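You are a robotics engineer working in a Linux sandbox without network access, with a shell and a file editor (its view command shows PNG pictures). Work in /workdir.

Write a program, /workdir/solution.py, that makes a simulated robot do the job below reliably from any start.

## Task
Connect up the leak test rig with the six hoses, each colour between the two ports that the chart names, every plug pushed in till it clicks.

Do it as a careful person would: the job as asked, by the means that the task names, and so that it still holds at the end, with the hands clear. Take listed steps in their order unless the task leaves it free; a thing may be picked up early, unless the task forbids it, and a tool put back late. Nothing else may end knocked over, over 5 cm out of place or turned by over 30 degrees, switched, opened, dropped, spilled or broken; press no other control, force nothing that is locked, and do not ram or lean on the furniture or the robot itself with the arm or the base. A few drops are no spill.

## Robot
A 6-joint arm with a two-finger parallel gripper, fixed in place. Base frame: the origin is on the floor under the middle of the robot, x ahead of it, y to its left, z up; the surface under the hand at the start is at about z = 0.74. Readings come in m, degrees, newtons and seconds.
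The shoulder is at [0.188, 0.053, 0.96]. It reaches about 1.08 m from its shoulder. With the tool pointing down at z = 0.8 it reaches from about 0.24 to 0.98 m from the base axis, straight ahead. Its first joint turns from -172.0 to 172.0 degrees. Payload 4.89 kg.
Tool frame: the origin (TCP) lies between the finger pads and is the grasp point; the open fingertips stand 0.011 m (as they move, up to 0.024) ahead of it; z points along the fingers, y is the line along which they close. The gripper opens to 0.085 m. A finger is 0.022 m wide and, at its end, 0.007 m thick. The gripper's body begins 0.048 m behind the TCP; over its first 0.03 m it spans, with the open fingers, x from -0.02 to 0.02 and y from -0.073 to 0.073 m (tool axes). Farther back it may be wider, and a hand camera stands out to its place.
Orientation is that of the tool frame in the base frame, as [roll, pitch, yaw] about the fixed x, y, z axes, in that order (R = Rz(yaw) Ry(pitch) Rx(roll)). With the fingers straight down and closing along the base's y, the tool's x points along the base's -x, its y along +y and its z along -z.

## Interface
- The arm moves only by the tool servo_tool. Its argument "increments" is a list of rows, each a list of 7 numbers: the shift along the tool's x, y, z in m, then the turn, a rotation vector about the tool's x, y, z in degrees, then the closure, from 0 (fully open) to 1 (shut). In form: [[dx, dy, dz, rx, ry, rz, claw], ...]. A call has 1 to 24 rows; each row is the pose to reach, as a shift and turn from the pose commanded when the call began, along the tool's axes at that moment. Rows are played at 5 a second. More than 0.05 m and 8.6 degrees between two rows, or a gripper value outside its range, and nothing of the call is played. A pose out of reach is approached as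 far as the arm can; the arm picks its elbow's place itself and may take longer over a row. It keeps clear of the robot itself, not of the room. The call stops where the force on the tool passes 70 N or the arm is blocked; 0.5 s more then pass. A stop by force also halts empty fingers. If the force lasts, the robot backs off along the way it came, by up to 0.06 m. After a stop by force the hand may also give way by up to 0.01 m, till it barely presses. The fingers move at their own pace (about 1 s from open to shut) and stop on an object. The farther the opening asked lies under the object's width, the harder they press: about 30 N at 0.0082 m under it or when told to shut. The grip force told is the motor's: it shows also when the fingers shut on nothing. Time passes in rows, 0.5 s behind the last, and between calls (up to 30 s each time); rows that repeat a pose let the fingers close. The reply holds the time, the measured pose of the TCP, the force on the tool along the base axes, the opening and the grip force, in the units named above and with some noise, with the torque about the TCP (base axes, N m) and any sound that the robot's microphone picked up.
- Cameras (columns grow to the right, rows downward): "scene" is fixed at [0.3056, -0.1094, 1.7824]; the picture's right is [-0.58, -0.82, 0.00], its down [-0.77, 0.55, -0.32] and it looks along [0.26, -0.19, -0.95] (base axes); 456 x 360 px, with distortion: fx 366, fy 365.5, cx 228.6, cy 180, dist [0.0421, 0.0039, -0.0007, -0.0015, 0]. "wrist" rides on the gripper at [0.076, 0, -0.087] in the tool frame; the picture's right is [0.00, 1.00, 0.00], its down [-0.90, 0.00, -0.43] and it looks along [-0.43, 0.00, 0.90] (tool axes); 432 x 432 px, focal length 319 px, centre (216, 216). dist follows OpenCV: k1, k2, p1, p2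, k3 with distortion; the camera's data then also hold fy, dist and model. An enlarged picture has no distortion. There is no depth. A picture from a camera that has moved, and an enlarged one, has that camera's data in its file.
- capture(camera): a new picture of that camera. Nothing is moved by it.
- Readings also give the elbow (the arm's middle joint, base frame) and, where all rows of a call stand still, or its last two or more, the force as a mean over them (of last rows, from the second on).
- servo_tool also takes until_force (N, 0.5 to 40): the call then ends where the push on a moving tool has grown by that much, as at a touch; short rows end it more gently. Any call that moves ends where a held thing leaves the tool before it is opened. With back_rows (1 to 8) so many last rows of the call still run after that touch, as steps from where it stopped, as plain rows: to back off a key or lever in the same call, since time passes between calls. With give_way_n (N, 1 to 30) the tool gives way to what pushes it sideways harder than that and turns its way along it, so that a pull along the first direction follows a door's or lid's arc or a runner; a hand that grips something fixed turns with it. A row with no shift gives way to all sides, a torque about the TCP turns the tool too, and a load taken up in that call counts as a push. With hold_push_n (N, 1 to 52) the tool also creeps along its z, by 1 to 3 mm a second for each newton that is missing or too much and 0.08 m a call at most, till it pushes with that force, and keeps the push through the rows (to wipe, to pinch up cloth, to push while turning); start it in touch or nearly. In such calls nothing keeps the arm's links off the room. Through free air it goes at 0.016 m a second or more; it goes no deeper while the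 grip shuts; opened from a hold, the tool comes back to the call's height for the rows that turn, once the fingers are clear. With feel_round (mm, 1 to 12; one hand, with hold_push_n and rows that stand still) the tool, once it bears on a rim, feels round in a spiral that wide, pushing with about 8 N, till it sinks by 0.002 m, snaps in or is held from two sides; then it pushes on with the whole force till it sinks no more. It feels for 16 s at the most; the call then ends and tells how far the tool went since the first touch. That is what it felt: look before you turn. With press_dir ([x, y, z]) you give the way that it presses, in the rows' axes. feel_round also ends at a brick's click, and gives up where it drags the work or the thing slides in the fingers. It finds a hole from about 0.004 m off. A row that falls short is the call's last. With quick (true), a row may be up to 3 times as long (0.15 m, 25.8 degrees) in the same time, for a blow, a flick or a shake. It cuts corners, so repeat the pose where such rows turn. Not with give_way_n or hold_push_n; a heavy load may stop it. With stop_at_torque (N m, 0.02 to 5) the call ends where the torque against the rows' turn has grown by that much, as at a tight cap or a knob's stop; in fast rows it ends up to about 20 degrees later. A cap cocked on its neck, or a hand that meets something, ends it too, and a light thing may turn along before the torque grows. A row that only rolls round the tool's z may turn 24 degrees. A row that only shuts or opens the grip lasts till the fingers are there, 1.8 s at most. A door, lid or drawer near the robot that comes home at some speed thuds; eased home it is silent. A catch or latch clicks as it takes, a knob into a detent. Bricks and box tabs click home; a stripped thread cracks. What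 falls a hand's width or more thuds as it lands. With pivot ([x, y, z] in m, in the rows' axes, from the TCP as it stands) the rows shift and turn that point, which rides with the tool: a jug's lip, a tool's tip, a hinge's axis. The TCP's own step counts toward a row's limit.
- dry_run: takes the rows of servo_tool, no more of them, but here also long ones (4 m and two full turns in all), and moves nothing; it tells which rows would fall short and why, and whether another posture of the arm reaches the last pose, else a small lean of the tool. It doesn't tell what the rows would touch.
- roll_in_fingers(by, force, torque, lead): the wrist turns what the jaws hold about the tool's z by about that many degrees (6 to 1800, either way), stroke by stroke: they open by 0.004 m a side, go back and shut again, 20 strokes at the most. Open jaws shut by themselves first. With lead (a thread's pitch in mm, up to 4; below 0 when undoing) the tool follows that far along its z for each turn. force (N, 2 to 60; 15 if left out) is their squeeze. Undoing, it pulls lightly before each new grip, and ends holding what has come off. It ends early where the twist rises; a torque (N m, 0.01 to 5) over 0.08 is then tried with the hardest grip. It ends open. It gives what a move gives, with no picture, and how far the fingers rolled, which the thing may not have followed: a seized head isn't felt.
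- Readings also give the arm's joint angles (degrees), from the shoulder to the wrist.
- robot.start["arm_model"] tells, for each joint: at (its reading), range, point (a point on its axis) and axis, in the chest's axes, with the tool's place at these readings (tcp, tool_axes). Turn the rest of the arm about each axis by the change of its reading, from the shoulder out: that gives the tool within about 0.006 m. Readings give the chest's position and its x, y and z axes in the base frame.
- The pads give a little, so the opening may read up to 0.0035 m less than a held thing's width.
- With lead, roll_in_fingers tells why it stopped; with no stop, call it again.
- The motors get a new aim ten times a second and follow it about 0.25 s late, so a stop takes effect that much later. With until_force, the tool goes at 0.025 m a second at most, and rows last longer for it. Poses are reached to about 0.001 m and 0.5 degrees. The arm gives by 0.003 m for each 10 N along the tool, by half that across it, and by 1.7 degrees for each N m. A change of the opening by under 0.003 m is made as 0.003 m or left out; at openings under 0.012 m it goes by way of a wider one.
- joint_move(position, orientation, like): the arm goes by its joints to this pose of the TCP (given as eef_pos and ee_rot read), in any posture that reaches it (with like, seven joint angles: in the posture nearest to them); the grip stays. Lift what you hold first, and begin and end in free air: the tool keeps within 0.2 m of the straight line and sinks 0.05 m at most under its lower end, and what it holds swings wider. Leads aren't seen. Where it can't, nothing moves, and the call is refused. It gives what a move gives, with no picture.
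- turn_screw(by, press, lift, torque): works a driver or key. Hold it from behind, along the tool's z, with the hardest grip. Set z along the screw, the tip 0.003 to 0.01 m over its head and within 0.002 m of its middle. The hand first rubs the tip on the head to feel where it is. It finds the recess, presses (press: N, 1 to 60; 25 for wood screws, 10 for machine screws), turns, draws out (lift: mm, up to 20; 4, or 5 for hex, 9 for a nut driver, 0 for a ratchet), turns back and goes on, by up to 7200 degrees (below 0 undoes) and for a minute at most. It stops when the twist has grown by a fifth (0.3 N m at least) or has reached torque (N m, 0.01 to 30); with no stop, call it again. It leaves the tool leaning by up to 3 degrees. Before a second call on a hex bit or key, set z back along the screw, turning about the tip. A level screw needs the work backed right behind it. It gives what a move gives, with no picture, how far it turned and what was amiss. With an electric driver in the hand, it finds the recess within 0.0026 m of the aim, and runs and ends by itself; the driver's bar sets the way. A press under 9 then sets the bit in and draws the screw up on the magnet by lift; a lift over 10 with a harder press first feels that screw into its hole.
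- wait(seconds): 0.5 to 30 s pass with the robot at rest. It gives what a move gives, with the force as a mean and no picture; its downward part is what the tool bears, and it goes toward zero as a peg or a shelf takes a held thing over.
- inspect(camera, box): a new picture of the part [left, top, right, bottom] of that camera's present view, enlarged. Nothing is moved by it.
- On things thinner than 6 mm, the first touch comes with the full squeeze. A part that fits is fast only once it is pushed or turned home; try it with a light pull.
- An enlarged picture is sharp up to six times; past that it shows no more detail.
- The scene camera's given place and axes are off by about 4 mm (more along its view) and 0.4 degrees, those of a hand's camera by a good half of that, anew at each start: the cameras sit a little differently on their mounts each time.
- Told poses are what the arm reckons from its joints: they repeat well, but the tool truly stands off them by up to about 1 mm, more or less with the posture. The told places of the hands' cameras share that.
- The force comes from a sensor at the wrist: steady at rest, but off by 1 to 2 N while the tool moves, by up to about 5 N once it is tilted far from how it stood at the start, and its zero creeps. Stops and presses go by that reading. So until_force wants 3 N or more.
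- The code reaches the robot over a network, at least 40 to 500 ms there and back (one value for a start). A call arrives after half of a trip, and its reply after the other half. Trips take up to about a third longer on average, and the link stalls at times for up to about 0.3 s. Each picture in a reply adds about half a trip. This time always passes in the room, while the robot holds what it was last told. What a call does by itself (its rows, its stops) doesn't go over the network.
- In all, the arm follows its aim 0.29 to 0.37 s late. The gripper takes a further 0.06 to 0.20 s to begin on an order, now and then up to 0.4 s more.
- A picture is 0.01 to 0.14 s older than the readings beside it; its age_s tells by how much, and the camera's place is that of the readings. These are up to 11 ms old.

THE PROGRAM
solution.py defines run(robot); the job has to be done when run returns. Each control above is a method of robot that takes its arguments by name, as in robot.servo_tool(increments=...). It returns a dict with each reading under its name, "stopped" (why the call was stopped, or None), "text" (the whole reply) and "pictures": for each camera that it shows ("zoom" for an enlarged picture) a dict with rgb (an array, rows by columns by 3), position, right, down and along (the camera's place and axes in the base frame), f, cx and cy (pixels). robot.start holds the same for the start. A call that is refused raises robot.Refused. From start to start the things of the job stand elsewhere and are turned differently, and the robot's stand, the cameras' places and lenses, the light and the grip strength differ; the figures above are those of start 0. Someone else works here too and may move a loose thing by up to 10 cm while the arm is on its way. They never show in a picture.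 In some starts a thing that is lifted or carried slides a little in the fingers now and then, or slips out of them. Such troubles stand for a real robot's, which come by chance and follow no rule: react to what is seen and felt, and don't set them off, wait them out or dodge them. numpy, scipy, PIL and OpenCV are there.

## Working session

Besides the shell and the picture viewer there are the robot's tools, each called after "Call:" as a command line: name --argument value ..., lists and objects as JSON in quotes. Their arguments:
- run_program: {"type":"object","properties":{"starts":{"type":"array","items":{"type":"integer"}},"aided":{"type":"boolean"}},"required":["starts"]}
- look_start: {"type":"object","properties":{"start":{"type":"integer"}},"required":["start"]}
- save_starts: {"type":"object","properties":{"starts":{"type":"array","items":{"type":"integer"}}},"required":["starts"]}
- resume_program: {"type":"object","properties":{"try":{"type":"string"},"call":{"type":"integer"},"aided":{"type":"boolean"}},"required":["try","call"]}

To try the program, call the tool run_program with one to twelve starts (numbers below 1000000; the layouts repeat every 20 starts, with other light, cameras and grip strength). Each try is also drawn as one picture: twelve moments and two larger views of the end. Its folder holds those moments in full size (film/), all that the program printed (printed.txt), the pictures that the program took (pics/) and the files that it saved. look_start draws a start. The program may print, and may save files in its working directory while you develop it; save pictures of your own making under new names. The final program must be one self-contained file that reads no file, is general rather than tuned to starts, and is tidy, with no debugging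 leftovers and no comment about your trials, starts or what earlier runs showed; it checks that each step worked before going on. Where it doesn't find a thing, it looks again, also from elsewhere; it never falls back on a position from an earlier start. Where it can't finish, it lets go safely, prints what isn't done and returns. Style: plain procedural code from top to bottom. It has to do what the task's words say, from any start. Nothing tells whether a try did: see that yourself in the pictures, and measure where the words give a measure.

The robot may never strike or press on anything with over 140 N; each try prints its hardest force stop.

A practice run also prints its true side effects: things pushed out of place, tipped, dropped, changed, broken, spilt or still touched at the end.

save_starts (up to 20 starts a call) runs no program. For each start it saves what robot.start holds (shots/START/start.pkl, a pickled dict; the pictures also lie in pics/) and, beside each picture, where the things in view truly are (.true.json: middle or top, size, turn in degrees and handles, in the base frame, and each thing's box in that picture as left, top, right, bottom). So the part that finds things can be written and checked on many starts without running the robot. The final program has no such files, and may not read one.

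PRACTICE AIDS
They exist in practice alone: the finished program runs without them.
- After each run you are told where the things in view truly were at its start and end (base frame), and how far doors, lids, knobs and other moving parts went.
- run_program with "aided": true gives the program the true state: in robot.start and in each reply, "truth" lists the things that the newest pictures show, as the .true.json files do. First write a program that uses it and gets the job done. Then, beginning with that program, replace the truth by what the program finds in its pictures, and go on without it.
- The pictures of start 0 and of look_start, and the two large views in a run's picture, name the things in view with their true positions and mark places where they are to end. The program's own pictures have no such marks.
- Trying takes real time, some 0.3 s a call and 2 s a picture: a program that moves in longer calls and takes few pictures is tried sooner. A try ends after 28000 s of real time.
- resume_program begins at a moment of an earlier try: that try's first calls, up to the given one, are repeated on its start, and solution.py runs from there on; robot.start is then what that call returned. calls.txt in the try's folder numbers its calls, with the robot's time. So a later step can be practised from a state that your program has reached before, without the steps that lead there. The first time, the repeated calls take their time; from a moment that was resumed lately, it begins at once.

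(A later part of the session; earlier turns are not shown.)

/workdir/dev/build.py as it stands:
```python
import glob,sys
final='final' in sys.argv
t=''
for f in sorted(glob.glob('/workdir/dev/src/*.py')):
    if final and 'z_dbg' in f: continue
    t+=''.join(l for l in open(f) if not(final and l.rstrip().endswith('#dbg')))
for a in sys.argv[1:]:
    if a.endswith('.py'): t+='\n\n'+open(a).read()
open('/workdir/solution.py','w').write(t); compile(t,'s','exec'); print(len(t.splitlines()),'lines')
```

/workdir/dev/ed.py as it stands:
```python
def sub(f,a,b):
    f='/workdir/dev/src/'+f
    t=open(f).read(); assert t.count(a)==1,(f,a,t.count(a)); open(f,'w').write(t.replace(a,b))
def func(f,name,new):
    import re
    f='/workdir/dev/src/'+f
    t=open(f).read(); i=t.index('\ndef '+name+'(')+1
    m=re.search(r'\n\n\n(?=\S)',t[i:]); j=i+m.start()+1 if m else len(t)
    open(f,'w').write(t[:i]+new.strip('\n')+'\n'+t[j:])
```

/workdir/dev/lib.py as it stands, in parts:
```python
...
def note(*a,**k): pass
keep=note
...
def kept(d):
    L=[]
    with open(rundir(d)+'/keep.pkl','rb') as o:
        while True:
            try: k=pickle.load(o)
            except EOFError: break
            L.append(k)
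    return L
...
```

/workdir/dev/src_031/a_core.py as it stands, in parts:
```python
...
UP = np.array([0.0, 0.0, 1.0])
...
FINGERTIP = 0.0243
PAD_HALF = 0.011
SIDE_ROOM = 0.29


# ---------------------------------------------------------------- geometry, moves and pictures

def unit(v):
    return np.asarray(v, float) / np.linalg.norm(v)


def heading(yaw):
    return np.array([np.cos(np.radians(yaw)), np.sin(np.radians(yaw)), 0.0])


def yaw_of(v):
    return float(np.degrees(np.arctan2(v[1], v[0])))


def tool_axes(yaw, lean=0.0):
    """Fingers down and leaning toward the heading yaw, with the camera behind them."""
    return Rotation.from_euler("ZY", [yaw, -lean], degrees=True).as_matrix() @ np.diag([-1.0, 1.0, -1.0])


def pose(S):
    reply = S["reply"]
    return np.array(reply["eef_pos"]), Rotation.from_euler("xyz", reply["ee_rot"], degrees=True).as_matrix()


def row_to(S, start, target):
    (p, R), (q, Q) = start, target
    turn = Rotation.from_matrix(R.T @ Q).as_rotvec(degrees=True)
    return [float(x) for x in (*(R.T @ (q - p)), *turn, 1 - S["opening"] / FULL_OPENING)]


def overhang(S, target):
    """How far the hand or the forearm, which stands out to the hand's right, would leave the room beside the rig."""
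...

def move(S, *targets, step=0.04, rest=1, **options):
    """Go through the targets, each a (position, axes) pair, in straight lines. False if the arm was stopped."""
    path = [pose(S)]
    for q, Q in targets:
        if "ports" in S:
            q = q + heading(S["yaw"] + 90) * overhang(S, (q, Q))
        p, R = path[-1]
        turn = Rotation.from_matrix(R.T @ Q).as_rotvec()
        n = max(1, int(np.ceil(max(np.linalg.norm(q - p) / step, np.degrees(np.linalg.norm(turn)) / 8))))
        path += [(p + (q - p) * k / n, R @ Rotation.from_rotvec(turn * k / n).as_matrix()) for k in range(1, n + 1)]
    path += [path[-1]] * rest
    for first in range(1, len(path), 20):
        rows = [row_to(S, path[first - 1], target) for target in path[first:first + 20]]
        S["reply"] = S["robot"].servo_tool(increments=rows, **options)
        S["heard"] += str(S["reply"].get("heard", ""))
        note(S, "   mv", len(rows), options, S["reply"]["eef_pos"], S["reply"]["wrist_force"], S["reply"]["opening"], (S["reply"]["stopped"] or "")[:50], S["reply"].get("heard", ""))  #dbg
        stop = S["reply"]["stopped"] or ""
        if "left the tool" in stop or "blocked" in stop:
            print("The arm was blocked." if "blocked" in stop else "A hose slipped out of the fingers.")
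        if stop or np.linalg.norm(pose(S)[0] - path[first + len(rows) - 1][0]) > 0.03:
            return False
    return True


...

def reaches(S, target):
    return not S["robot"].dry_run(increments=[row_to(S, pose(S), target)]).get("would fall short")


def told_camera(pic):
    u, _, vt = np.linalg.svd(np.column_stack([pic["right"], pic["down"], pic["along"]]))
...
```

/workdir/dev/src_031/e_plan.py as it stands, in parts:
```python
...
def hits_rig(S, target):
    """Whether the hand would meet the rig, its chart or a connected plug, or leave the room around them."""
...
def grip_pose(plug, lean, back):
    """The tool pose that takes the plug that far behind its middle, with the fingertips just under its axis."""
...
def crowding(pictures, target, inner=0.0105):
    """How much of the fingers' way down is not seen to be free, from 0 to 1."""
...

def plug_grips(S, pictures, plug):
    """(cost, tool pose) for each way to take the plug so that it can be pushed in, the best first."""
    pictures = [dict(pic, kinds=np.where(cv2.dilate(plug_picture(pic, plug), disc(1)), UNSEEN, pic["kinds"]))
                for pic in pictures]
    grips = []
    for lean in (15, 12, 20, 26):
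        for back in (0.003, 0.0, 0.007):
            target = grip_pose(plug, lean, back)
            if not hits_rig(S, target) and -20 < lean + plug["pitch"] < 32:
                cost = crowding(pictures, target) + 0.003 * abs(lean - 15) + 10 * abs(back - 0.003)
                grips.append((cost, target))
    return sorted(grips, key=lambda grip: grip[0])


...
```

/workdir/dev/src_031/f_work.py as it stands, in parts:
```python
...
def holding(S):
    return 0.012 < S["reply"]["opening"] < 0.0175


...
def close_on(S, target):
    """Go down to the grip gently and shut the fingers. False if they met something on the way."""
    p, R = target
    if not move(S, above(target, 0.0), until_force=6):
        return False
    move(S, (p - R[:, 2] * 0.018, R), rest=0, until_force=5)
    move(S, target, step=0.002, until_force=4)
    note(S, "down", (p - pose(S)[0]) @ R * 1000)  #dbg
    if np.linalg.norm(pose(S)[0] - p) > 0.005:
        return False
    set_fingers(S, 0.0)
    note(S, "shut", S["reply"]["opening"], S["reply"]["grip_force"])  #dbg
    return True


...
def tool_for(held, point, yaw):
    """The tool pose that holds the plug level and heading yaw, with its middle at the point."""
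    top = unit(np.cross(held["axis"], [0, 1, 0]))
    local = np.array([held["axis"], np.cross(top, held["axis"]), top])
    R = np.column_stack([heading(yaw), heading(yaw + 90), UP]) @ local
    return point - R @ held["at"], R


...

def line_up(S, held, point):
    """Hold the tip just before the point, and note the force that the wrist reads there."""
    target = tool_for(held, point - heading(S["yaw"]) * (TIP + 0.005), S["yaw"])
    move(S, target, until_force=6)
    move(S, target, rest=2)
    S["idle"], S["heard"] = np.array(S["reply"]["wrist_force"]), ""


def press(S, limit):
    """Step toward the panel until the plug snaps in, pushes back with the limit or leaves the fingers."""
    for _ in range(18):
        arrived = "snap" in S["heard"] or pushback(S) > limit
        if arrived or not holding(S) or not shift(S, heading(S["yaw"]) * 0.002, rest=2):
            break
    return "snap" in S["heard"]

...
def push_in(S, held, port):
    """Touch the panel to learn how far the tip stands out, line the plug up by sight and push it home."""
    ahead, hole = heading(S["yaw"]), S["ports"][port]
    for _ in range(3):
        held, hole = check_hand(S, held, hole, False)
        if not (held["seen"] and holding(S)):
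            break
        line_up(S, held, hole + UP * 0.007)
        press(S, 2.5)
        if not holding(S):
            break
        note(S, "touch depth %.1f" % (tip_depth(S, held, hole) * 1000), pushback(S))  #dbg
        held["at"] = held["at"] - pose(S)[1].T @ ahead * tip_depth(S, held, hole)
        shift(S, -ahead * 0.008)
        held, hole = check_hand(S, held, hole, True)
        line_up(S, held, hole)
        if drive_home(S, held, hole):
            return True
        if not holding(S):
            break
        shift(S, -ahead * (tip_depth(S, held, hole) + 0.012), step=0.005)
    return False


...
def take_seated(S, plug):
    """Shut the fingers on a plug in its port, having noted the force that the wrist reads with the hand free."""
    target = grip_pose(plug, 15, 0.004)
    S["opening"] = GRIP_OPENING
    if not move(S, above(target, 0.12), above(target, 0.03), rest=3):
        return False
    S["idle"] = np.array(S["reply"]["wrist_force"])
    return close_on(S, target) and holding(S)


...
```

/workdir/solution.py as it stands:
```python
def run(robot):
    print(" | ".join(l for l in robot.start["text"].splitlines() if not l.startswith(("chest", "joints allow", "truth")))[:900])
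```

Call:
resume_program --try "032_start654" --call 283

```text
start 654: the program ran to its end; ended at 537 s after 0 calls; force stops 0; side effects: none; picture: runs/046_start654/film.png
truly, at the start (base frame, m): red hose middle [0.693, -0.117, 0.744]; red hose plug middle [0.766, -0.036, 0.747], turned -59.0 degrees; red hose plug middle [0.795, -0.081, 0.747], turned -54.0 degrees; yellow hose middle [0.666, -0.296, 0.744]; yellow hose plug middle [0.77, -0.254, 0.747], turned -84.0 degrees; yellow hose plug middle [0.774, -0.322, 0.747], turned -86.0 degrees; blue hose middle [0.729, 0.029, 0.744]; blue hose plug middle [0.831, 0.07, 0.747], turned -85.0 degrees; blue hose plug middle [0.836, 0.006, 0.747], turned -85.0 degrees; green hose middle [0.714, -0.261, 0.749]; green hose plug middle [0.816, -0.313, 0.747], turned 80.0 degrees; green hose plug middle [0.823, -0.227, 0.747], turned 90.0 degrees; orange hose middle [0.625, -0.529, 0.744]; orange hose plug middle [0.735, -0.525, 0.747], turned -105.0 degrees; orange hose plug middle [0.719, -0.586, 0.747], turned -105.0 degrees; black hose middle [0.627, -0.428, 0.744]
truly, at the end (base frame, m): red hose middle [0.758, -0.057, 0.766]; red hose plug middle [0.857, 0.019, 0.78], turned -90.0 degrees; red hose plug middle [0.857, -0.134, 0.78], turned -90.0 degrees; yellow hose middle [0.663, -0.309, 0.744]; yellow hose plug middle [0.765, -0.257, 0.747], turned -80.0 degrees; yellow hose plug middle [0.769, -0.344, 0.747], turned -89.0 degrees; green hose middle [0.684, -0.251, 0.747]; green hose plug middle [0.774, -0.316, 0.747], turned 74.0 degrees; green hose plug middle [0.798, -0.235, 0.748], turned 82.0 degrees; orange hose middle [0.625, -0.529, 0.744]; orange hose plug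 middle [0.735, -0.525, 0.747], turned -105.0 degrees; orange hose plug middle [0.719, -0.586, 0.747], turned -105.0 degrees; black hose middle [0.627, -0.428, 0.744]; black hose plug middle [0.72, -0.37, 0.747], turned -75.0 degrees; black hose plug middle [0.737, -0.432, 0.747], turned -75.0 degrees
time_s: 536.5 | eef_pos: [0.7976, -0.1537, 0.9333] | ee_rot: [179.8, 10.2, -179.8] | wrist_force: [0.0, -0.4, -0.6] | torque: [0.08, -0.03, 0.0] | opening: 0.0847 | grip_force: 0.0 | joint angles: [-23.4, 34.5, 0.0, 78.9, 122.6, 85.8, -23.3] | elbow: [0.2831, -0.089, 1.3102]
```

Call:
resume_program --try "032_start654" --call 293

```text
start 654: the program ran to its end; ended at 551 s after 0 calls; force stops 0; side effects: none; picture: runs/047_start654/film.png
truly, at the start (base frame, m): red hose middle [0.693, -0.117, 0.744]; red hose plug middle [0.766, -0.036, 0.747], turned -59.0 degrees; red hose plug middle [0.795, -0.081, 0.747], turned -54.0 degrees; yellow hose middle [0.666, -0.296, 0.744]; yellow hose plug middle [0.77, -0.254, 0.747], turned -84.0 degrees; yellow hose plug middle [0.774, -0.322, 0.747], turned -86.0 degrees; blue hose middle [0.729, 0.029, 0.744]; blue hose plug middle [0.831, 0.07, 0.747], turned -85.0 degrees; blue hose plug middle [0.836, 0.006, 0.747], turned -85.0 degrees; green hose middle [0.714, -0.261, 0.749]; green hose plug middle [0.816, -0.313, 0.747], turned 80.0 degrees; green hose plug middle [0.823, -0.227, 0.747], turned 90.0 degrees; orange hose middle [0.625, -0.529, 0.744]; orange hose plug middle [0.735, -0.525, 0.747], turned -105.0 degrees; orange hose plug middle [0.719, -0.586, 0.747], turned -105.0 degrees; black hose middle [0.627, -0.428, 0.744]
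truly, at the end (base frame, m): red hose middle [0.758, -0.057, 0.766]; red hose plug middle [0.857, 0.019, 0.78], turned -90.0 degrees; red hose plug middle [0.857, -0.134, 0.78], turned -90.0 degrees; yellow hose middle [0.663, -0.308, 0.744]; yellow hose plug middle [0.767, -0.259, 0.747], turned -83.0 degrees; yellow hose plug middle [0.769, -0.344, 0.747], turned -89.0 degrees; green hose middle [0.684, -0.249, 0.747]; green hose plug middle [0.774, -0.317, 0.747], turned 72.0 degrees; green hose plug middle [0.798, -0.235, 0.748], turned 81.0 degrees; orange hose middle [0.625, -0.529, 0.744]; orange hose plug middle [0.735, -0.525, 0.747], turned -105.0 degrees; orange hose plug middle [0.719, -0.586, 0.747], turned -105.0 degrees; black hose middle [0.627, -0.428, 0.744]; black hose plug middle [0.72, -0.37, 0.747], turned -75.0 degrees; black hose plug middle [0.737, -0.432, 0.747], turned -75.0 degrees
time_s: 551.4 | eef_pos: [0.7873, -0.2333, 0.7708] | ee_rot: [-179.9, 14.4, 171.5] | wrist_force: [0.4, 0.1, -1.0] | torque: [0.01, 0.01, -0.01] | opening: 0.0233 | grip_force: 0.0 | joint angles: [-29.5, 46.8, 0.0, 86.7, 147.0, 85.0, -20.4] | elbow: [0.3331, -0.146, 1.2512] | stopped in row 11: the force on the tool changed by as much as was asked; the commanded pose now lies on the row's line, as far along as the tool got
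```

Call:
resume_program --try "032_start654" --call 294

```text
start 654: the program ran to its end; ended at 553 s after 0 calls; force stops 1, the hardest at 70 N; side effects: green hose b is still touched; picture: runs/048_start654/film.png
truly, at the start (base frame, m): red hose middle [0.693, -0.117, 0.744]; red hose plug middle [0.766, -0.036, 0.747], turned -59.0 degrees; red hose plug middle [0.795, -0.081, 0.747], turned -54.0 degrees; yellow hose middle [0.666, -0.296, 0.744]; yellow hose plug middle [0.77, -0.254, 0.747], turned -84.0 degrees; yellow hose plug middle [0.774, -0.322, 0.747], turned -86.0 degrees; blue hose middle [0.729, 0.029, 0.744]; blue hose plug middle [0.831, 0.07, 0.747], turned -85.0 degrees; blue hose plug middle [0.836, 0.006, 0.747], turned -85.0 degrees; green hose middle [0.714, -0.261, 0.749]; green hose plug middle [0.816, -0.313, 0.747], turned 80.0 degrees; green hose plug middle [0.823, -0.227, 0.747], turned 90.0 degrees; orange hose middle [0.625, -0.529, 0.744]; orange hose plug middle [0.735, -0.525, 0.747], turned -105.0 degrees; orange hose plug middle [0.719, -0.586, 0.747], turned -105.0 degrees; black hose middle [0.627, -0.428, 0.744]
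truly, at the end (base frame, m): red hose middle [0.758, -0.057, 0.766]; red hose plug middle [0.857, 0.019, 0.78], turned -90.0 degrees; red hose plug middle [0.857, -0.134, 0.78], turned -90.0 degrees; yellow hose middle [0.663, -0.308, 0.744]; yellow hose plug middle [0.767, -0.259, 0.747], turned -83.0 degrees; yellow hose plug middle [0.769, -0.344, 0.747], turned -89.0 degrees; green hose middle [0.686, -0.247, 0.748]; green hose plug middle [0.774, -0.317, 0.747], turned 71.0 degrees; green hose plug middle [0.801, -0.227, 0.747], turned 85.0 degrees; orange hose middle [0.625, -0.529, 0.744]; orange hose plug middle [0.735, -0.525, 0.747], turned -105.0 degrees; orange hose plug middle [0.719, -0.586, 0.747], turned -105.0 degrees; black hose middle [0.627, -0.428, 0.744]; black hose plug middle [0.72, -0.37, 0.747], turned -75.0 degrees; black hose plug middle [0.737, -0.432, 0.747], turned -75.0 degrees
time_s: 552.9 | eef_pos: [0.7879, -0.2341, 0.779] | ee_rot: [-179.9, 14.5, 171.5] | wrist_force: [0.1, 0.5, 0.8] | mean force: [-1.66, 0.63, 4.0] | torque: [-0.03, 0.05, -0.01] | opening: 0.0 | grip_force: 28.7 | joint angles: [-29.6, 46.1, 0.0, 86.5, 146.2, 84.9, -20.4] | elbow: [0.33, -0.145, 1.255] | stops so far: 1, the hardest at 70 N | stopped in row 2: the force on the tool passed its limit at 70 N (the readings are from after the stop); the commanded pose is now the measured one
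```

```bash
cd /workdir; ls runs/032_start654/pics | sed -n 1,400p | tr '\n' ' ' | cut -c1-3000
```

```text
000_scene.json 000_scene.png 000_wrist.json 000_wrist.png 001_scene.json 001_scene.png 003_zoom.json 003_zoom.png 006_zoom.json 006_zoom.png 007_zoom.json 007_zoom.png 008_wrist.json 008_wrist.png 010_zoom.json 010_zoom.png 011_zoom.json 011_zoom.png 012_wrist.json 012_wrist.png 015_zoom.json 015_zoom.png 016_zoom.json 016_zoom.png 017_wrist.json 017_wrist.png 020_zoom.json 020_zoom.png 021_zoom.json 021_zoom.png 022_wrist.json 022_wrist.png 025_zoom.json 025_zoom.png 026_zoom.json 026_zoom.png 027_wrist.json 027_wrist.png 029_zoom.json 029_zoom.png 031_zoom.json 031_zoom.png 033_zoom.json 033_zoom.png 034_zoom.json 034_zoom.png 037_zoom.json 037_zoom.png 038_zoom.json 038_zoom.png 040_zoom.json 040_zoom.png 041_zoom.json 041_zoom.png 044_zoom.json 044_zoom.png 045_zoom.json 045_zoom.png 047_zoom.json 047_zoom.png 048_zoom.json 048_zoom.png 051_zoom.json 051_zoom.png 052_zoom.json 052_zoom.png 054_zoom.json 054_zoom.png 055_zoom.json 055_zoom.png 058_zoom.json 058_zoom.png 059_zoom.json 059_zoom.png 060_zoom.json 060_zoom.png 061_zoom.json 061_zoom.png 062_zoom.json 062_zoom.png 063_zoom.json 063_zoom.png 064_zoom.json 064_zoom.png 065_zoom.json 065_zoom.png 066_zoom.json 066_zoom.png 067_zoom.json 067_zoom.png 068_zoom.json 068_zoom.png 069_zoom.json 069_zoom.png 070_zoom.json 070_zoom.png 073_zoom.json 073_zoom.png 076_zoom.json 076_zoom.png 078_zoom.json 078_zoom.png 080_zoom.json 080_zoom.png 083_zoom.json 083_zoom.png 085_zoom.json 085_zoom.png 087_zoom.json 087_zoom.png 090_wrist.json 090_wrist.png 092_wrist.json 092_wrist.png 095_wrist.json 095_wrist.png 097_wrist.json 097_wrist.png 100_wrist.json 100_wrist.png 1022_wrist.json 1022_wrist.png 1024_wrist.json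 1024_wrist.png 1026_wrist.json 1026_wrist.png 1028_wrist.json 1028_wrist.png 102_wrist.json 102_wrist.png 1030_zoom.json 1030_zoom.png 1032_zoom.json 1032_zoom.png 1036_zoom.json 1036_zoom.png 1045_zoom.json 1045_zoom.png 1054_zoom.json 1054_zoom.png 105_wrist.json 105_wrist.png 107_wrist.json 107_wrist.png 1080_zoom.json 1080_zoom.png 1082_zoom.json 1082_zoom.png 1084_zoom.json 1084_zoom.png 1086_zoom.json 1086_zoom.png 1088_zoom.json 1088_zoom.png 1090_zoom.json 1090_zoom.png 1092_zoom.json 1092_zoom.png 1094_zoom.json 1094_zoom.png 1096_zoom.json 1096_zoom.png 1098_zoom.json 1098_zoom.png 1101_zoom.json 1101_zoom.png 1103_zoom.json 1103_zoom.png 110_zoom.json 110_zoom.png 112_zoom.json 112_zoom.png 115_zoom.json 115_zoom.png 135_wrist.json 135_wrist.png 137_wrist.json 137_wrist.png 139_wrist.json 139_wrist.png 141_wrist.json 141_wrist.png 144_wrist.json 144_wrist.png 146_wrist.json 146_wrist.png 148_wrist.json 148_wrist.png 150_wrist.json 150_wrist.png 154_zoom.json 154_zoom.png 156_zoom.json 156_zoom.png 159_zoom.json 159_zoom.png 173_zoom.json 173_zoom.png 182_zoom.json 182_zoom.png 210_wrist.json 210_wrist.png 212_wrist.json 212_wrist.png 214_wrist.json 214_wrist.png 216_wrist.json 216_wrist.png 219_zoom.json 219_zoom.png 221_zoom.json 221_zoom.png 224_zoom.json 224_zoom.png 234_z
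```

```bash
cd /workdir/dev; python3 build.py; cat > t19.py <<'E'
import glob,re,numpy as np
rows=[]
for f in sorted(glob.glob('/workdir/runs/0[123]*/log.txt')):
    L=open(f).read().splitlines()
    for i,l in enumerate(L):
        w=l.split()
        if len(w)>2 and w[1]=='down':
            d=[float(v) for v in re.findall(r'-?[\d.]+(?:e-\d+)?',' '.join(w[2:]))]
            stopped='stopped' in L[i-1]
            nxt=L[i+1:i+3]
            sh=[x for x in nxt if ' shut ' in x]
            out='?'
            kind=[x for x in L[max(0,i-40):i] if 'CHOSE' in x or 'DRAG' in x or 'REPRESS' in x]
            for x in L[i+1:i+200]:
                if 'FAILED' in x or 'MISSED' in x: out='fail'; break
                if 'survey' in x or ' seat ' in x: out='ok'; break
            rows.append((d[2],stopped,sh[0].split()[2] if sh else '-',out,f.split('/')[3],kind[-1].split()[1:3] if kind else '', L[i+1][:130] if sh else ''))
print(len(rows))
z=np.array([r[0] for r in rows]); print(np.histogram(z,[-5,0,0.5,1,1.5,2,2.5,3,4,5,10,100]))
for r in sorted(rows):
    if r[0]>1.2 and r[0]<6: print(r)
print('stopped with small shortfall',sum(r[1] and r[0]<=1.2 for r in rows))
E
python3 t19.py
```

```text
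1376 lines
902
(array([455, 335,  71,   2,   2,   0,   0,   4,   0,   7,  26]), array([ -5. ,   0. ,   0.5,   1. ,   1.5,   2. ,   2.5,   3. ,   4. ,
         5. ,  10. , 100. ]))
(1.256, False, '0.015', 'ok', '020_start34', ['CHOSE', 'connect'], '1717.7    mv 2 {} [0.7906, -0.3479, 0.7693] [-2.2, -2.8, 4.5] 0.015  ')
(1.53, True, '0.016', 'ok', '029_start212', ['CHOSE', 'park'], '1623.3    mv 2 {} [0.5148, 0.2684, 0.769] [0.5, 0.7, 1.8] 0.016  ')
(1.926, True, '0.015', 'ok', '015_start8', ['CHOSE', 'red'], ' 662.5    mv 2 {} [0.6661, 0.2022, 0.7712] [0.1, -0.6, 1.6] 0.015  ')
(3.521, True, '0.008', 'fail', '015_start15', ['CHOSE', 'yellow'], ' 597.3    mv 2 {} [0.5404, -0.0352, 0.7757] [-2.1, -1.1, 13.9] 0.008  ')
(3.74, True, '-', 'ok', '012_start8', ['CHOSE', 'green'], '')
(3.749, True, '0.010', 'fail', '015_start15', ['CHOSE', 'yellow'], ' 642.5    mv 2 {} [0.5449, -0.0287, 0.7748] [-1.2, -1.2, 11.9] 0.010  ')
(3.9, True, '0.005', 'ok', '015_start15', ['DRAG', '[0.246'], '1531.6    mv 2 {} [0.5572, -0.2267, 0.7693] [0.8, 0.6, 1.6] 0.005  ')
(5.151, True, '-', 'fail', '016_start15', ['CHOSE', 'connect'], '')
stopped with small shortfall 0
```

```bash
cd /workdir/dev; cat > e1.py <<'E'
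from ed import *
sub('a_core.py','SIDE_ROOM = 0.29\n','SIDE_ROOM = 0.29\nARM_ROOT = np.array([0.06, 0.0, 0.96])\nLONGEST_SPAN = 0.809\n')
sub('a_core.py','''def move(S, *targets,''','''def overstretch(target, spare=0.0):
    """By how much the upper arm and forearm would have to span more than they do with the elbow a little bent."""
    p, R = target
    wrist = p - R[:, 2] * 0.242 - ARM_ROOT
    left = heading(yaw_of(wrist) + 90 - np.degrees(np.arcsin(0.134 / max(0.134, np.linalg.norm(wrist[:2])))))
    span = np.linalg.norm(wrist - left * 0.134 - unit(np.cross(R[:, 2], left)) * 0.1)
    return max(0.0, span + spare - LONGEST_SPAN)


def within_bounds(S, target):
    """The pose, drawn in till the arm stays in its room and short of full stretch, where it would jerk."""
    p, R = target
    if "ports" in S:
        p = p + heading(S["yaw"] + 90) * overhang(S, target)
    for _ in range(3):
        p = p - heading(yaw_of(p)) * overstretch((p, R))
    return p, R


def move(S, *targets,''')
sub('a_core.py','''    for q, Q in targets:
        if "ports" in S:
            q = q + heading(S["yaw"] + 90) * overhang(S, (q, Q))
        p, R = path[-1]
''','''    for target in targets:
        (p, R), (q, Q) = path[-1], within_bounds(S, target)
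''')
sub('a_core.py','''        stop = S["reply"]["stopped"] or ""
        if "left the tool" in stop or "blocked" in stop:
            print("The arm was blocked." if "blocked" in stop else "A hose slipped out of the fingers.")
''','''        if S["reply"]["joint angles"][3] < 13: note(S, "ELBOW", S["reply"]["joint angles"][3])  #dbg
        stop = S["reply"]["stopped"] or ""
        if "left the tool" in stop:
            print("A hose slipped out of the fingers.")
        elif "blocked" in stop or "passed its limit" in stop:
            print(f"The arm met something at {S['reply']['eef_pos']}, {S['reply']['time_s']} s in.")
''')
func('a_core.py','reaches','''
def reaches(S, target):
    rows = [row_to(S, pose(S), target)]
    return not overstretch(target, 0.003) and not S["robot"].dry_run(increments=rows).get("would fall short")
''')
sub('e_plan.py','''def plug_grips(S, pictures, plug):''','''def easy_lean(S, colour):
    """The hand's best lean for the push, which is greater where the ports are at the end of the arm's reach."""
    pushes = [(S["ports"][port] + UP * FINGERTIP, tool_axes(S["yaw"], 10)) for port in S["chart"][colour]]
    return 20 if any(overstretch(push) for push in pushes) else 15


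def plug_grips(S, pictures, plug):''')
sub('e_plan.py','''    for lean in (15, 12, 20, 26):
        for back in (0.003, 0.0, 0.007):
            target = grip_pose(plug, lean, back)
            if not hits_rig(S, target) and -20 < lean + plug["pitch"] < 32:
                cost = crowding(pictures, target) + 0.003 * abs(lean - 15) + 10 * abs(back - 0.003)
                grips.append((cost, target))
''','''    for extra in (0, -3, 5, 11):
        lean = easy_lean(S, plug["colour"]) + extra
        for back in (0.003, 0.0, 0.007):
            target = grip_pose(plug, lean, back)
            if not hits_rig(S, target) and -20 < lean + plug["pitch"] < 32:
                grips.append((crowding(pictures, target) + 0.003 * abs(extra) + 10 * abs(back - 0.003), target))
''')
sub('f_work.py','''    if np.linalg.norm(pose(S)[0] - p) > 0.005:''','''    if np.linalg.norm(pose(S)[0] - p) > 0.0023:''')
func('f_work.py','line_up','''
def line_up(S, held, point):
    """Hold the tip just before the point, and note the force that the wrist reads there.

    False if the plug isn't seen in the fingers, or sits so askew that the hand would be at the rig or out of reach.
    """
    ahead = heading(S["yaw"])
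    p, R = tool_for(held, point - ahead * (TIP + 0.005), S["yaw"])
    lean = np.degrees(np.arcsin(R[:, 2] @ ahead))
    note(S, "lean", lean, overstretch((p + ahead * 0.024, R), 0.1))  #dbg
    fit = held["seen"] and holding(S) and 3 < lean < 42 and not overstretch((p + ahead * 0.024, R))
    lined_up = fit and move(S, (p, R), until_force=6) and move(S, (p, R), rest=2)
    S["idle"], S["heard"] = np.array(S["reply"]["wrist_force"]), ""
    return lined_up
''')
sub('f_work.py','''        if not (held["seen"] and holding(S)):
            break
        line_up(S, held, hole + UP * 0.007)
''','''        if not line_up(S, held, hole + UP * 0.007):
            break
''')
sub('f_work.py','''        line_up(S, held, hole)
        if drive_home''','''        if not line_up(S, held, hole):
            break
        if drive_home''')
sub('f_work.py','target = grip_pose(plug, 15, 0.004)','target = grip_pose(plug, easy_lean(S, plug["colour"]), 0.004)')
E
python3 e1.py; cat > t20.py <<'E'
import glob,re,numpy as np
from lib import *
# xy error of the descent; second check's score; leans
E=[];H=[]
for f in sorted(glob.glob('/workdir/runs/0[23]*/log.txt')):
    L=open(f).read().splitlines()
    for i,l in enumerate(L):
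        w=l.split()
        if len(w)>2 and w[1]=='down':
            E.append([float(v) for v in re.findall(r'-?[\d.]+(?:e-\d+)?',' '.join(w[2:]))])
E=np.array(E); n=np.linalg.norm(E,axis=1); print(np.sort(n[n<5])[-15:])
lean=[];unseen=[]
for d in sorted(glob.glob('/workdir/runs/0[23]*/keep.pkl')):
    for k in kept(os.path.dirname(d)):
        if k['tag'] in('hand','hand2'):
            R=Rotation.from_euler('xyz',k['reply']['ee_rot'],degrees=True).as_matrix()
            l=np.degrees(np.arcsin(R[:,2]@heading(k['S']['yaw'])))-k['plugs'][0]['pitch']
            lean.append(l)
            if k['tag']=='hand2' and k['plugs'][0]['score']<0.35: unseen.append((d.split('/')[3],k['n'],round(k['plugs'][0]['score'],2)))
lean=np.sort(lean); print(len(lean),lean[:15],lean[-15:]); print(unseen)
E
python3 t20.py
```

```text
[1.0935 1.1124 1.128  1.1369 1.1499 1.1595 1.1635 1.1733 1.1746 1.3122 1.338  1.3959 1.5417 1.5489 1.5805]
493 [4.8998 6.2005 6.3994 6.4972 7.5011 8.1    8.1003 8.2004 8.3014 8.4973 9.0998 9.0999 9.1005 9.5003 9.5978] [16.8001 16.8998 16.9986 17.0004 21.9016 23.4003 23.4998 23.9986 24.1998 24.4978 24.4999 24.8993 25.1998 25.9004 32.401 ]
[]
```

```bash
cd /workdir/dev; cat > x9.py <<'E'
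_check = check_hand
_n = [0]
def check_hand(S, held, hole, touched):
    held, hole = _check(S, held, hole, touched)
    _n[0] += 1
    if _n[0] in (5, 13):
        note(S, "INJECT tip")
        held = dict(held, axis=Rotation.from_rotvec([0, 30 if _n[0] == 5 else -30, 0], degrees=True).apply(held["axis"]))
    return held, hole
E
python3 build.py x9.py
```

```text
1423 lines
```

Call:
run_program --starts '[673,674,679,671,664,667]'

```text
start 673: the program ran to its end; ended at 1801 s after 1030 calls; force stops 0; side effects: none; picture: runs/049_start673/film.png
truly, at the start (base frame, m): red hose middle [0.14, 0.797, 0.752]; red hose plug middle [0.228, 0.863, 0.747], turned -73.0 degrees; red hose plug middle [0.247, 0.802, 0.747], turned -73.0 degrees; yellow hose middle [0.361, 0.587, 0.744]; yellow hose plug middle [0.387, 0.696, 0.747], turned -28.0 degrees; yellow hose plug middle [0.436, 0.663, 0.747], turned -28.0 degrees; blue hose middle [0.075, 0.709, 0.744]; blue hose plug middle [0.107, 0.814, 0.747], turned -34.0 degrees; blue hose plug middle [0.16, 0.779, 0.747], turned -34.0 degrees; green hose middle [0.223, 0.646, 0.744]; green hose plug middle [0.269, 0.747, 0.747], turned -42.0 degrees; green hose plug middle [0.317, 0.704, 0.747], turned -42.0 degrees; orange hose middle [0.596, 0.411, 0.744]; orange hose plug middle [0.58, 0.52, 0.747], turned -9.0 degrees; orange hose plug middle [0.643, 0.51, 0.747], turned -9.0 degrees; black hose middle [0.443, 0.507, 0.744]
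truly, at the end (base frame, m): red hose middle [0.19, 0.81, 0.774]; red hose plug middle [0.204, 0.938, 0.78], turned -45.0 degrees; red hose plug middle [0.313, 0.829, 0.78], turned -45.0 degrees; yellow hose middle [0.221, 0.777, 0.766]; yellow hose plug middle [0.245, 0.897, 0.78], turned -45.0 degrees; yellow hose plug middle [0.34, 0.802, 0.78], turned -45.0 degrees; blue hose middle [0.282, 0.73, 0.768]; blue hose plug middle [0.272, 0.87, 0.78], turned -44.0 degrees; blue hose plug middle [0.422, 0.72, 0.78], turned -46.0 degrees; green hose middle [0.343, 0.653, 0.765]; green hose plug middle [0.381, 0.761, 0.78], turned -45.0 degrees; green hose plug middle [0.449, 0.693, 0.78], turned -45.0 degrees; orange hose middle [0.445, 0.552, 0.768]; orange hose plug middle [0.476, 0.666, 0.78], turned -44.0 degrees; orange hose plug middle [0.557, 0.584, 0.78], turned -45.0 degrees; black hose middle [0.478, 0.517, 0.767]
A hose slipped out of the fingers.
All six hoses are connected as the chart says.
17 pcccccccccpcccccc

start 674: the program ran to its end; ended at 2075 s after 1159 calls; force stops 0; side effects: none; picture: runs/049_start674/film.png
truly, at the start (base frame, m): red hose middle [0.693, -0.117, 0.744]; red hose plug middle [0.766, -0.036, 0.747], turned -59.0 degrees; red hose plug middle [0.795, -0.081, 0.747], turned -54.0 degrees; yellow hose middle [0.666, -0.296, 0.744]; yellow hose plug middle [0.77, -0.254, 0.747], turned -84.0 degrees; yellow hose plug middle [0.774, -0.322, 0.747], turned -86.0 degrees; blue hose middle [0.729, 0.029, 0.744]; blue hose plug middle [0.831, 0.07, 0.747], turned -85.0 degrees; blue hose plug middle [0.836, 0.006, 0.747], turned -85.0 degrees; green hose middle [0.714, -0.261, 0.749]; green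 hose plug middle [0.816, -0.313, 0.747], turned 80.0 degrees; green hose plug middle [0.823, -0.227, 0.747], turned 90.0 degrees; orange hose middle [0.625, -0.529, 0.744]; orange hose plug middle [0.735, -0.525, 0.747], turned -105.0 degrees; orange hose plug middle [0.719, -0.586, 0.747], turned -105.0 degrees; black hose middle [0.627, -0.428, 0.744]
truly, at the end (base frame, m): red hose middle [0.758, -0.056, 0.765]; red hose plug middle [0.857, 0.019, 0.78], turned -89.0 degrees; red hose plug middle [0.857, -0.134, 0.78], turned -91.0 degrees; yellow hose middle [0.756, -0.103, 0.765]; yellow hose plug middle [0.857, -0.039, 0.78], turned -89.0 degrees; yellow hose plug middle [0.857, -0.172, 0.78], turned -92.0 degrees; blue hose middle [0.765, -0.181, 0.77]; blue hose plug middle [0.857, -0.077, 0.78], turned -88.0 degrees; blue hose plug middle [0.857, -0.288, 0.78], turned -92.0 degrees; green hose middle [0.753, -0.279, 0.774]; green hose plug middle [0.858, -0.327, 0.78], turned 90.0 degrees; green hose plug middle [0.857, -0.231, 0.78], turned 91.0 degrees; orange hose middle [0.755, -0.421, 0.764]; orange hose plug middle [0.858, -0.365, 0.78], turned -90.0 degrees; orange hose plug middle [0.858, -0.48, 0.78], turned -90.0 degrees; black hose middle [0.754, -0.47, 0.768]
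All six hoses are connected as the chart says.
19 pccpcccccffcpcccccc

start 679: the program ran to its end; ended at 2844 s after 1340 calls; force stops 0; side effects: none; picture: runs/049_start679/film.png
truly, at the start (base frame, m): red hose middle [0.635, -0.013, 0.744]; red hose plug middle [0.742, -0.041, 0.747], turned -122.0 degrees; red hose plug middle [0.708, -0.096, 0.747], turned -122.0 degrees; yellow hose middle [0.613, -0.368, 0.744]; yellow hose plug middle [0.718, -0.334, 0.747], turned -89.0 degrees; yellow hose plug middle [0.719, -0.398, 0.747], turned -89.0 degrees; blue hose middle [0.509, -0.125, 0.744]; blue hose plug middle [0.597, -0.06, 0.747], turned -70.0 degrees; blue hose plug middle [0.619, -0.12, 0.747], turned -70.0 degrees; green hose middle [0.566, -0.277, 0.744]; green hose plug middle [0.654, -0.211, 0.747], turned -70.0 degrees; green hose plug middle [0.676, -0.271, 0.747], turned -70.0 degrees; orange hose middle [0.579, -0.625, 0.744]; orange hose plug middle [0.683, -0.588, 0.747], turned -87.0 degrees; orange hose plug middle [0.686, -0.652, 0.747], turned -87.0 degrees; black hose middle [0.63, -0.5, 0.744]
truly, at the end (base frame, m): red hose middle [0.658, -0.107, 0.763]; red hose plug middle [0.757, -0.031, 0.78], turned -89.0 degrees; red hose plug middle [0.757, -0.184, 0.78], turned -91.0 degrees; yellow hose middle [0.657, -0.153, 0.764]; yellow hose plug middle [0.758, -0.089, 0.78], turned -90.0 degrees; yellow hose plug middle [0.757, -0.222, 0.78], turned -91.0 degrees; blue hose middle [0.666, -0.232, 0.768]; blue hose plug middle [0.757, -0.127, 0.78], turned -88.0 degrees; blue hose plug middle [0.758, -0.338, 0.78], turned -91.0 degrees; green hose middle [0.654, -0.328, 0.768]; green hose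 plug middle [0.758, -0.281, 0.78], turned -90.0 degrees; green hose plug middle [0.757, -0.376, 0.78], turned -91.0 degrees; orange hose middle [0.655, -0.471, 0.765]; orange hose plug middle [0.758, -0.415, 0.78], turned -89.0 degrees; orange hose plug middle [0.758, -0.53, 0.78], turned -91.0 degrees; black hose middle [0.654, -0.519, 0.768]
All six hoses are connected as the chart says.
25 pccpcccccf-fcpcccccc-f-fc

start 671: the program ran to its end; ended at 1899 s after 1139 calls; force stops 0; side effects: none; picture: runs/049_start671/film.png
truly, at the start (base frame, m): red hose middle [0.655, 0.022, 0.744]; red hose plug middle [0.764, 0.005, 0.747], turned -115.0 degrees; red hose plug middle [0.737, -0.053, 0.747], turned -115.0 degrees; yellow hose middle [0.668, -0.247, 0.746]; yellow hose plug middle [0.774, -0.235, 0.747], turned -101.0 degrees; yellow hose plug middle [0.773, -0.285, 0.748], turned -94.0 degrees; blue hose middle [0.714, 0.153, 0.744]; blue hose plug middle [0.824, 0.159, 0.747], turned -104.0 degrees; blue hose plug middle [0.809, 0.097, 0.747], turned -104.0 degrees; green hose middle [0.674, -0.141, 0.744]; green hose plug middle [0.78, -0.122, 0.747], turned -99.0 degrees; green hose plug middle [0.777, -0.185, 0.747], turned -98.0 degrees; orange hose middle [0.593, -0.475, 0.744]; orange hose plug middle [0.699, -0.443, 0.747], turned -90.0 degrees; orange hose plug middle [0.699, -0.507, 0.747], turned -90.0 degrees; black hose middle [0.716, -0.273, 0.744]
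truly, at the end (base frame, m): red hose middle [0.758, -0.007, 0.763]; red hose plug middle [0.857, 0.069, 0.78], turned -89.0 degrees; red hose plug middle [0.857, -0.084, 0.78], turned -90.0 degrees; yellow hose middle [0.757, -0.053, 0.763]; yellow hose plug middle [0.857, 0.011, 0.78], turned -89.0 degrees; yellow hose plug middle [0.857, -0.122, 0.779], turned -91.0 degrees; blue hose middle [0.766, -0.132, 0.766]; blue hose plug middle [0.857, -0.027, 0.78], turned -88.0 degrees; blue hose plug middle [0.858, -0.238, 0.78], turned -91.0 degrees; green hose middle [0.754, -0.23, 0.767]; green hose plug middle [0.858, -0.181, 0.78], turned -90.0 degrees; green hose plug middle [0.858, -0.277, 0.78], turned -90.0 degrees; orange hose middle [0.755, -0.371, 0.765]; orange hose plug middle [0.858, -0.315, 0.78], turned -90.0 degrees; orange hose plug middle [0.858, -0.431, 0.78], turned -90.0 degrees; black hose middle [0.754, -0.42, 0.767]
All six hoses are connected as the chart says.
18 pcccccpccffccccccc

start 664: the program ran to its end; ended at 2157 s after 1176 calls; force stops 0; side effects: none; picture: runs/049_start664/film.png
truly, at the start (base frame, m): red hose middle [0.508, 0.451, 0.744]; red hose plug middle [0.534, 0.559, 0.747], turned -30.0 degrees; red hose plug middle [0.589, 0.527, 0.747], turned -30.0 degrees; yellow hose middle [0.687, 0.251, 0.744]; yellow hose plug middle [0.74, 0.348, 0.747], turned -46.0 degrees; yellow hose plug middle [0.785, 0.302, 0.747], turned -46.0 degrees; blue hose middle [0.48, 0.613, 0.744]; blue hose plug middle [0.526, 0.713, 0.747], turned -41.0 degrees; blue hose plug middle [0.574, 0.671, 0.747], turned -41.0 degrees; green hose middle [0.624, 0.332, 0.744]; green hose plug middle [0.68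, 0.427, 0.747], turned -48.0 degrees; green hose plug middle [0.723, 0.38, 0.747], turned -48.0 degrees; orange hose middle [0.733, 0.042, 0.745]; orange hose plug middle [0.758, 0.149, 0.748], turned -30.0 degrees; orange hose plug middle [0.814, 0.117, 0.747], turned -30.0 degrees; black hose middle [0.771, 0.171, 0.744]
truly, at the end (base frame, m): red hose middle [0.541, 0.46, 0.765]; red hose plug middle [0.558, 0.584, 0.78], turned -45.0 degrees; red hose plug middle [0.666, 0.476, 0.78], turned -45.0 degrees; yellow hose middle [0.572, 0.426, 0.766]; yellow hose plug middle [0.599, 0.543, 0.78], turned -44.0 degrees; yellow hose plug middle [0.692, 0.449, 0.78], turned -47.0 degrees; blue hose middle [0.635, 0.377, 0.769]; blue hose plug middle [0.626, 0.516, 0.78], turned -43.0 degrees; blue hose plug middle [0.775, 0.367, 0.78], turned -46.0 degrees; green hose middle [0.694, 0.302, 0.768]; green hose plug middle [0.734, 0.408, 0.78], turned -45.0 degrees; green hose plug middle [0.802, 0.34, 0.78], turned -45.0 degrees; orange hose middle [0.797, 0.2, 0.765]; orange hose plug middle [0.829, 0.313, 0.78], turned -45.0 degrees; orange hose plug middle [0.911, 0.231, 0.78], turned -45.0 degrees; black hose middle [0.83, 0.166, 0.768]
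A hose slipped out of the fingers.
A hose slipped out of the fingers.
All six hoses are connected as the chart says.
20 pcccccccffcpcccccpcc

start 667: the program ran to its end; ended at 2420 s after 1183 calls; force stops 0; side effects: none; picture: runs/049_start667/film.png
truly, at the start (base frame, m): red hose middle [0.723, 0.031, 0.744]; red hose plug middle [0.832, 0.046, 0.747], turned -99.0 degrees; red hose plug middle [0.822, -0.017, 0.747], turned -99.0 degrees; yellow hose middle [0.704, -0.231, 0.744]; yellow hose plug middle [0.794, -0.167, 0.747], turned -72.0 degrees; yellow hose plug middle [0.815, -0.228, 0.747], turned -72.0 degrees; blue hose middle [0.634, 0.15, 0.744]; blue hose plug middle [0.735, 0.194, 0.747], turned -83.0 degrees; blue hose plug middle [0.743, 0.13, 0.747], turned -83.0 degrees; green hose middle [0.658, -0.098, 0.744]; green hose plug middle [0.753, -0.043, 0.747], turned -77.0 degrees; green hose plug middle [0.767, -0.106, 0.747], turned -77.0 degrees; orange hose middle [0.762, -0.553, 0.744]; orange hose plug middle [0.834, -0.47, 0.747], turned -58.0 degrees; orange hose plug middle [0.868, -0.524, 0.747], turned -58.0 degrees; black hose middle [0.629, -0.356, 0.744]
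truly, at the end (base frame, m): red hose middle [0.758, 0.043, 0.764]; red hose plug middle [0.857, 0.119, 0.78], turned -89.0 degrees; red hose plug middle [0.857, -0.034, 0.78], turned -90.0 degrees; yellow hose middle [0.756, -0.003, 0.764]; yellow hose plug middle [0.857, 0.061, 0.78], turned -89.0 degrees; yellow hose plug middle [0.857, -0.072, 0.78], turned -91.0 degrees; blue hose middle [0.766, -0.081, 0.768]; blue hose plug middle [0.857, 0.023, 0.78], turned -89.0 degrees; blue hose plug middle [0.857, -0.188, 0.78], turned -91.0 degrees; green hose middle [0.754, -0.178, 0.766]; green hose plug middle [0.857, -0.131, 0.78], turned -90.0 degrees; green hose plug middle [0.858, -0.227, 0.78], turned -90.0 degrees; orange hose middle [0.755, -0.321, 0.764]; orange hose plug middle [0.858, -0.265, 0.78], turned -89.0 degrees; orange hose plug middle [0.858, -0.381, 0.78], turned -90.0 degrees; black hose middle [0.754, -0.37, 0.767]
All six hoses are connected as the chart says.
21 ppcccccccf--fcpcccccc
```

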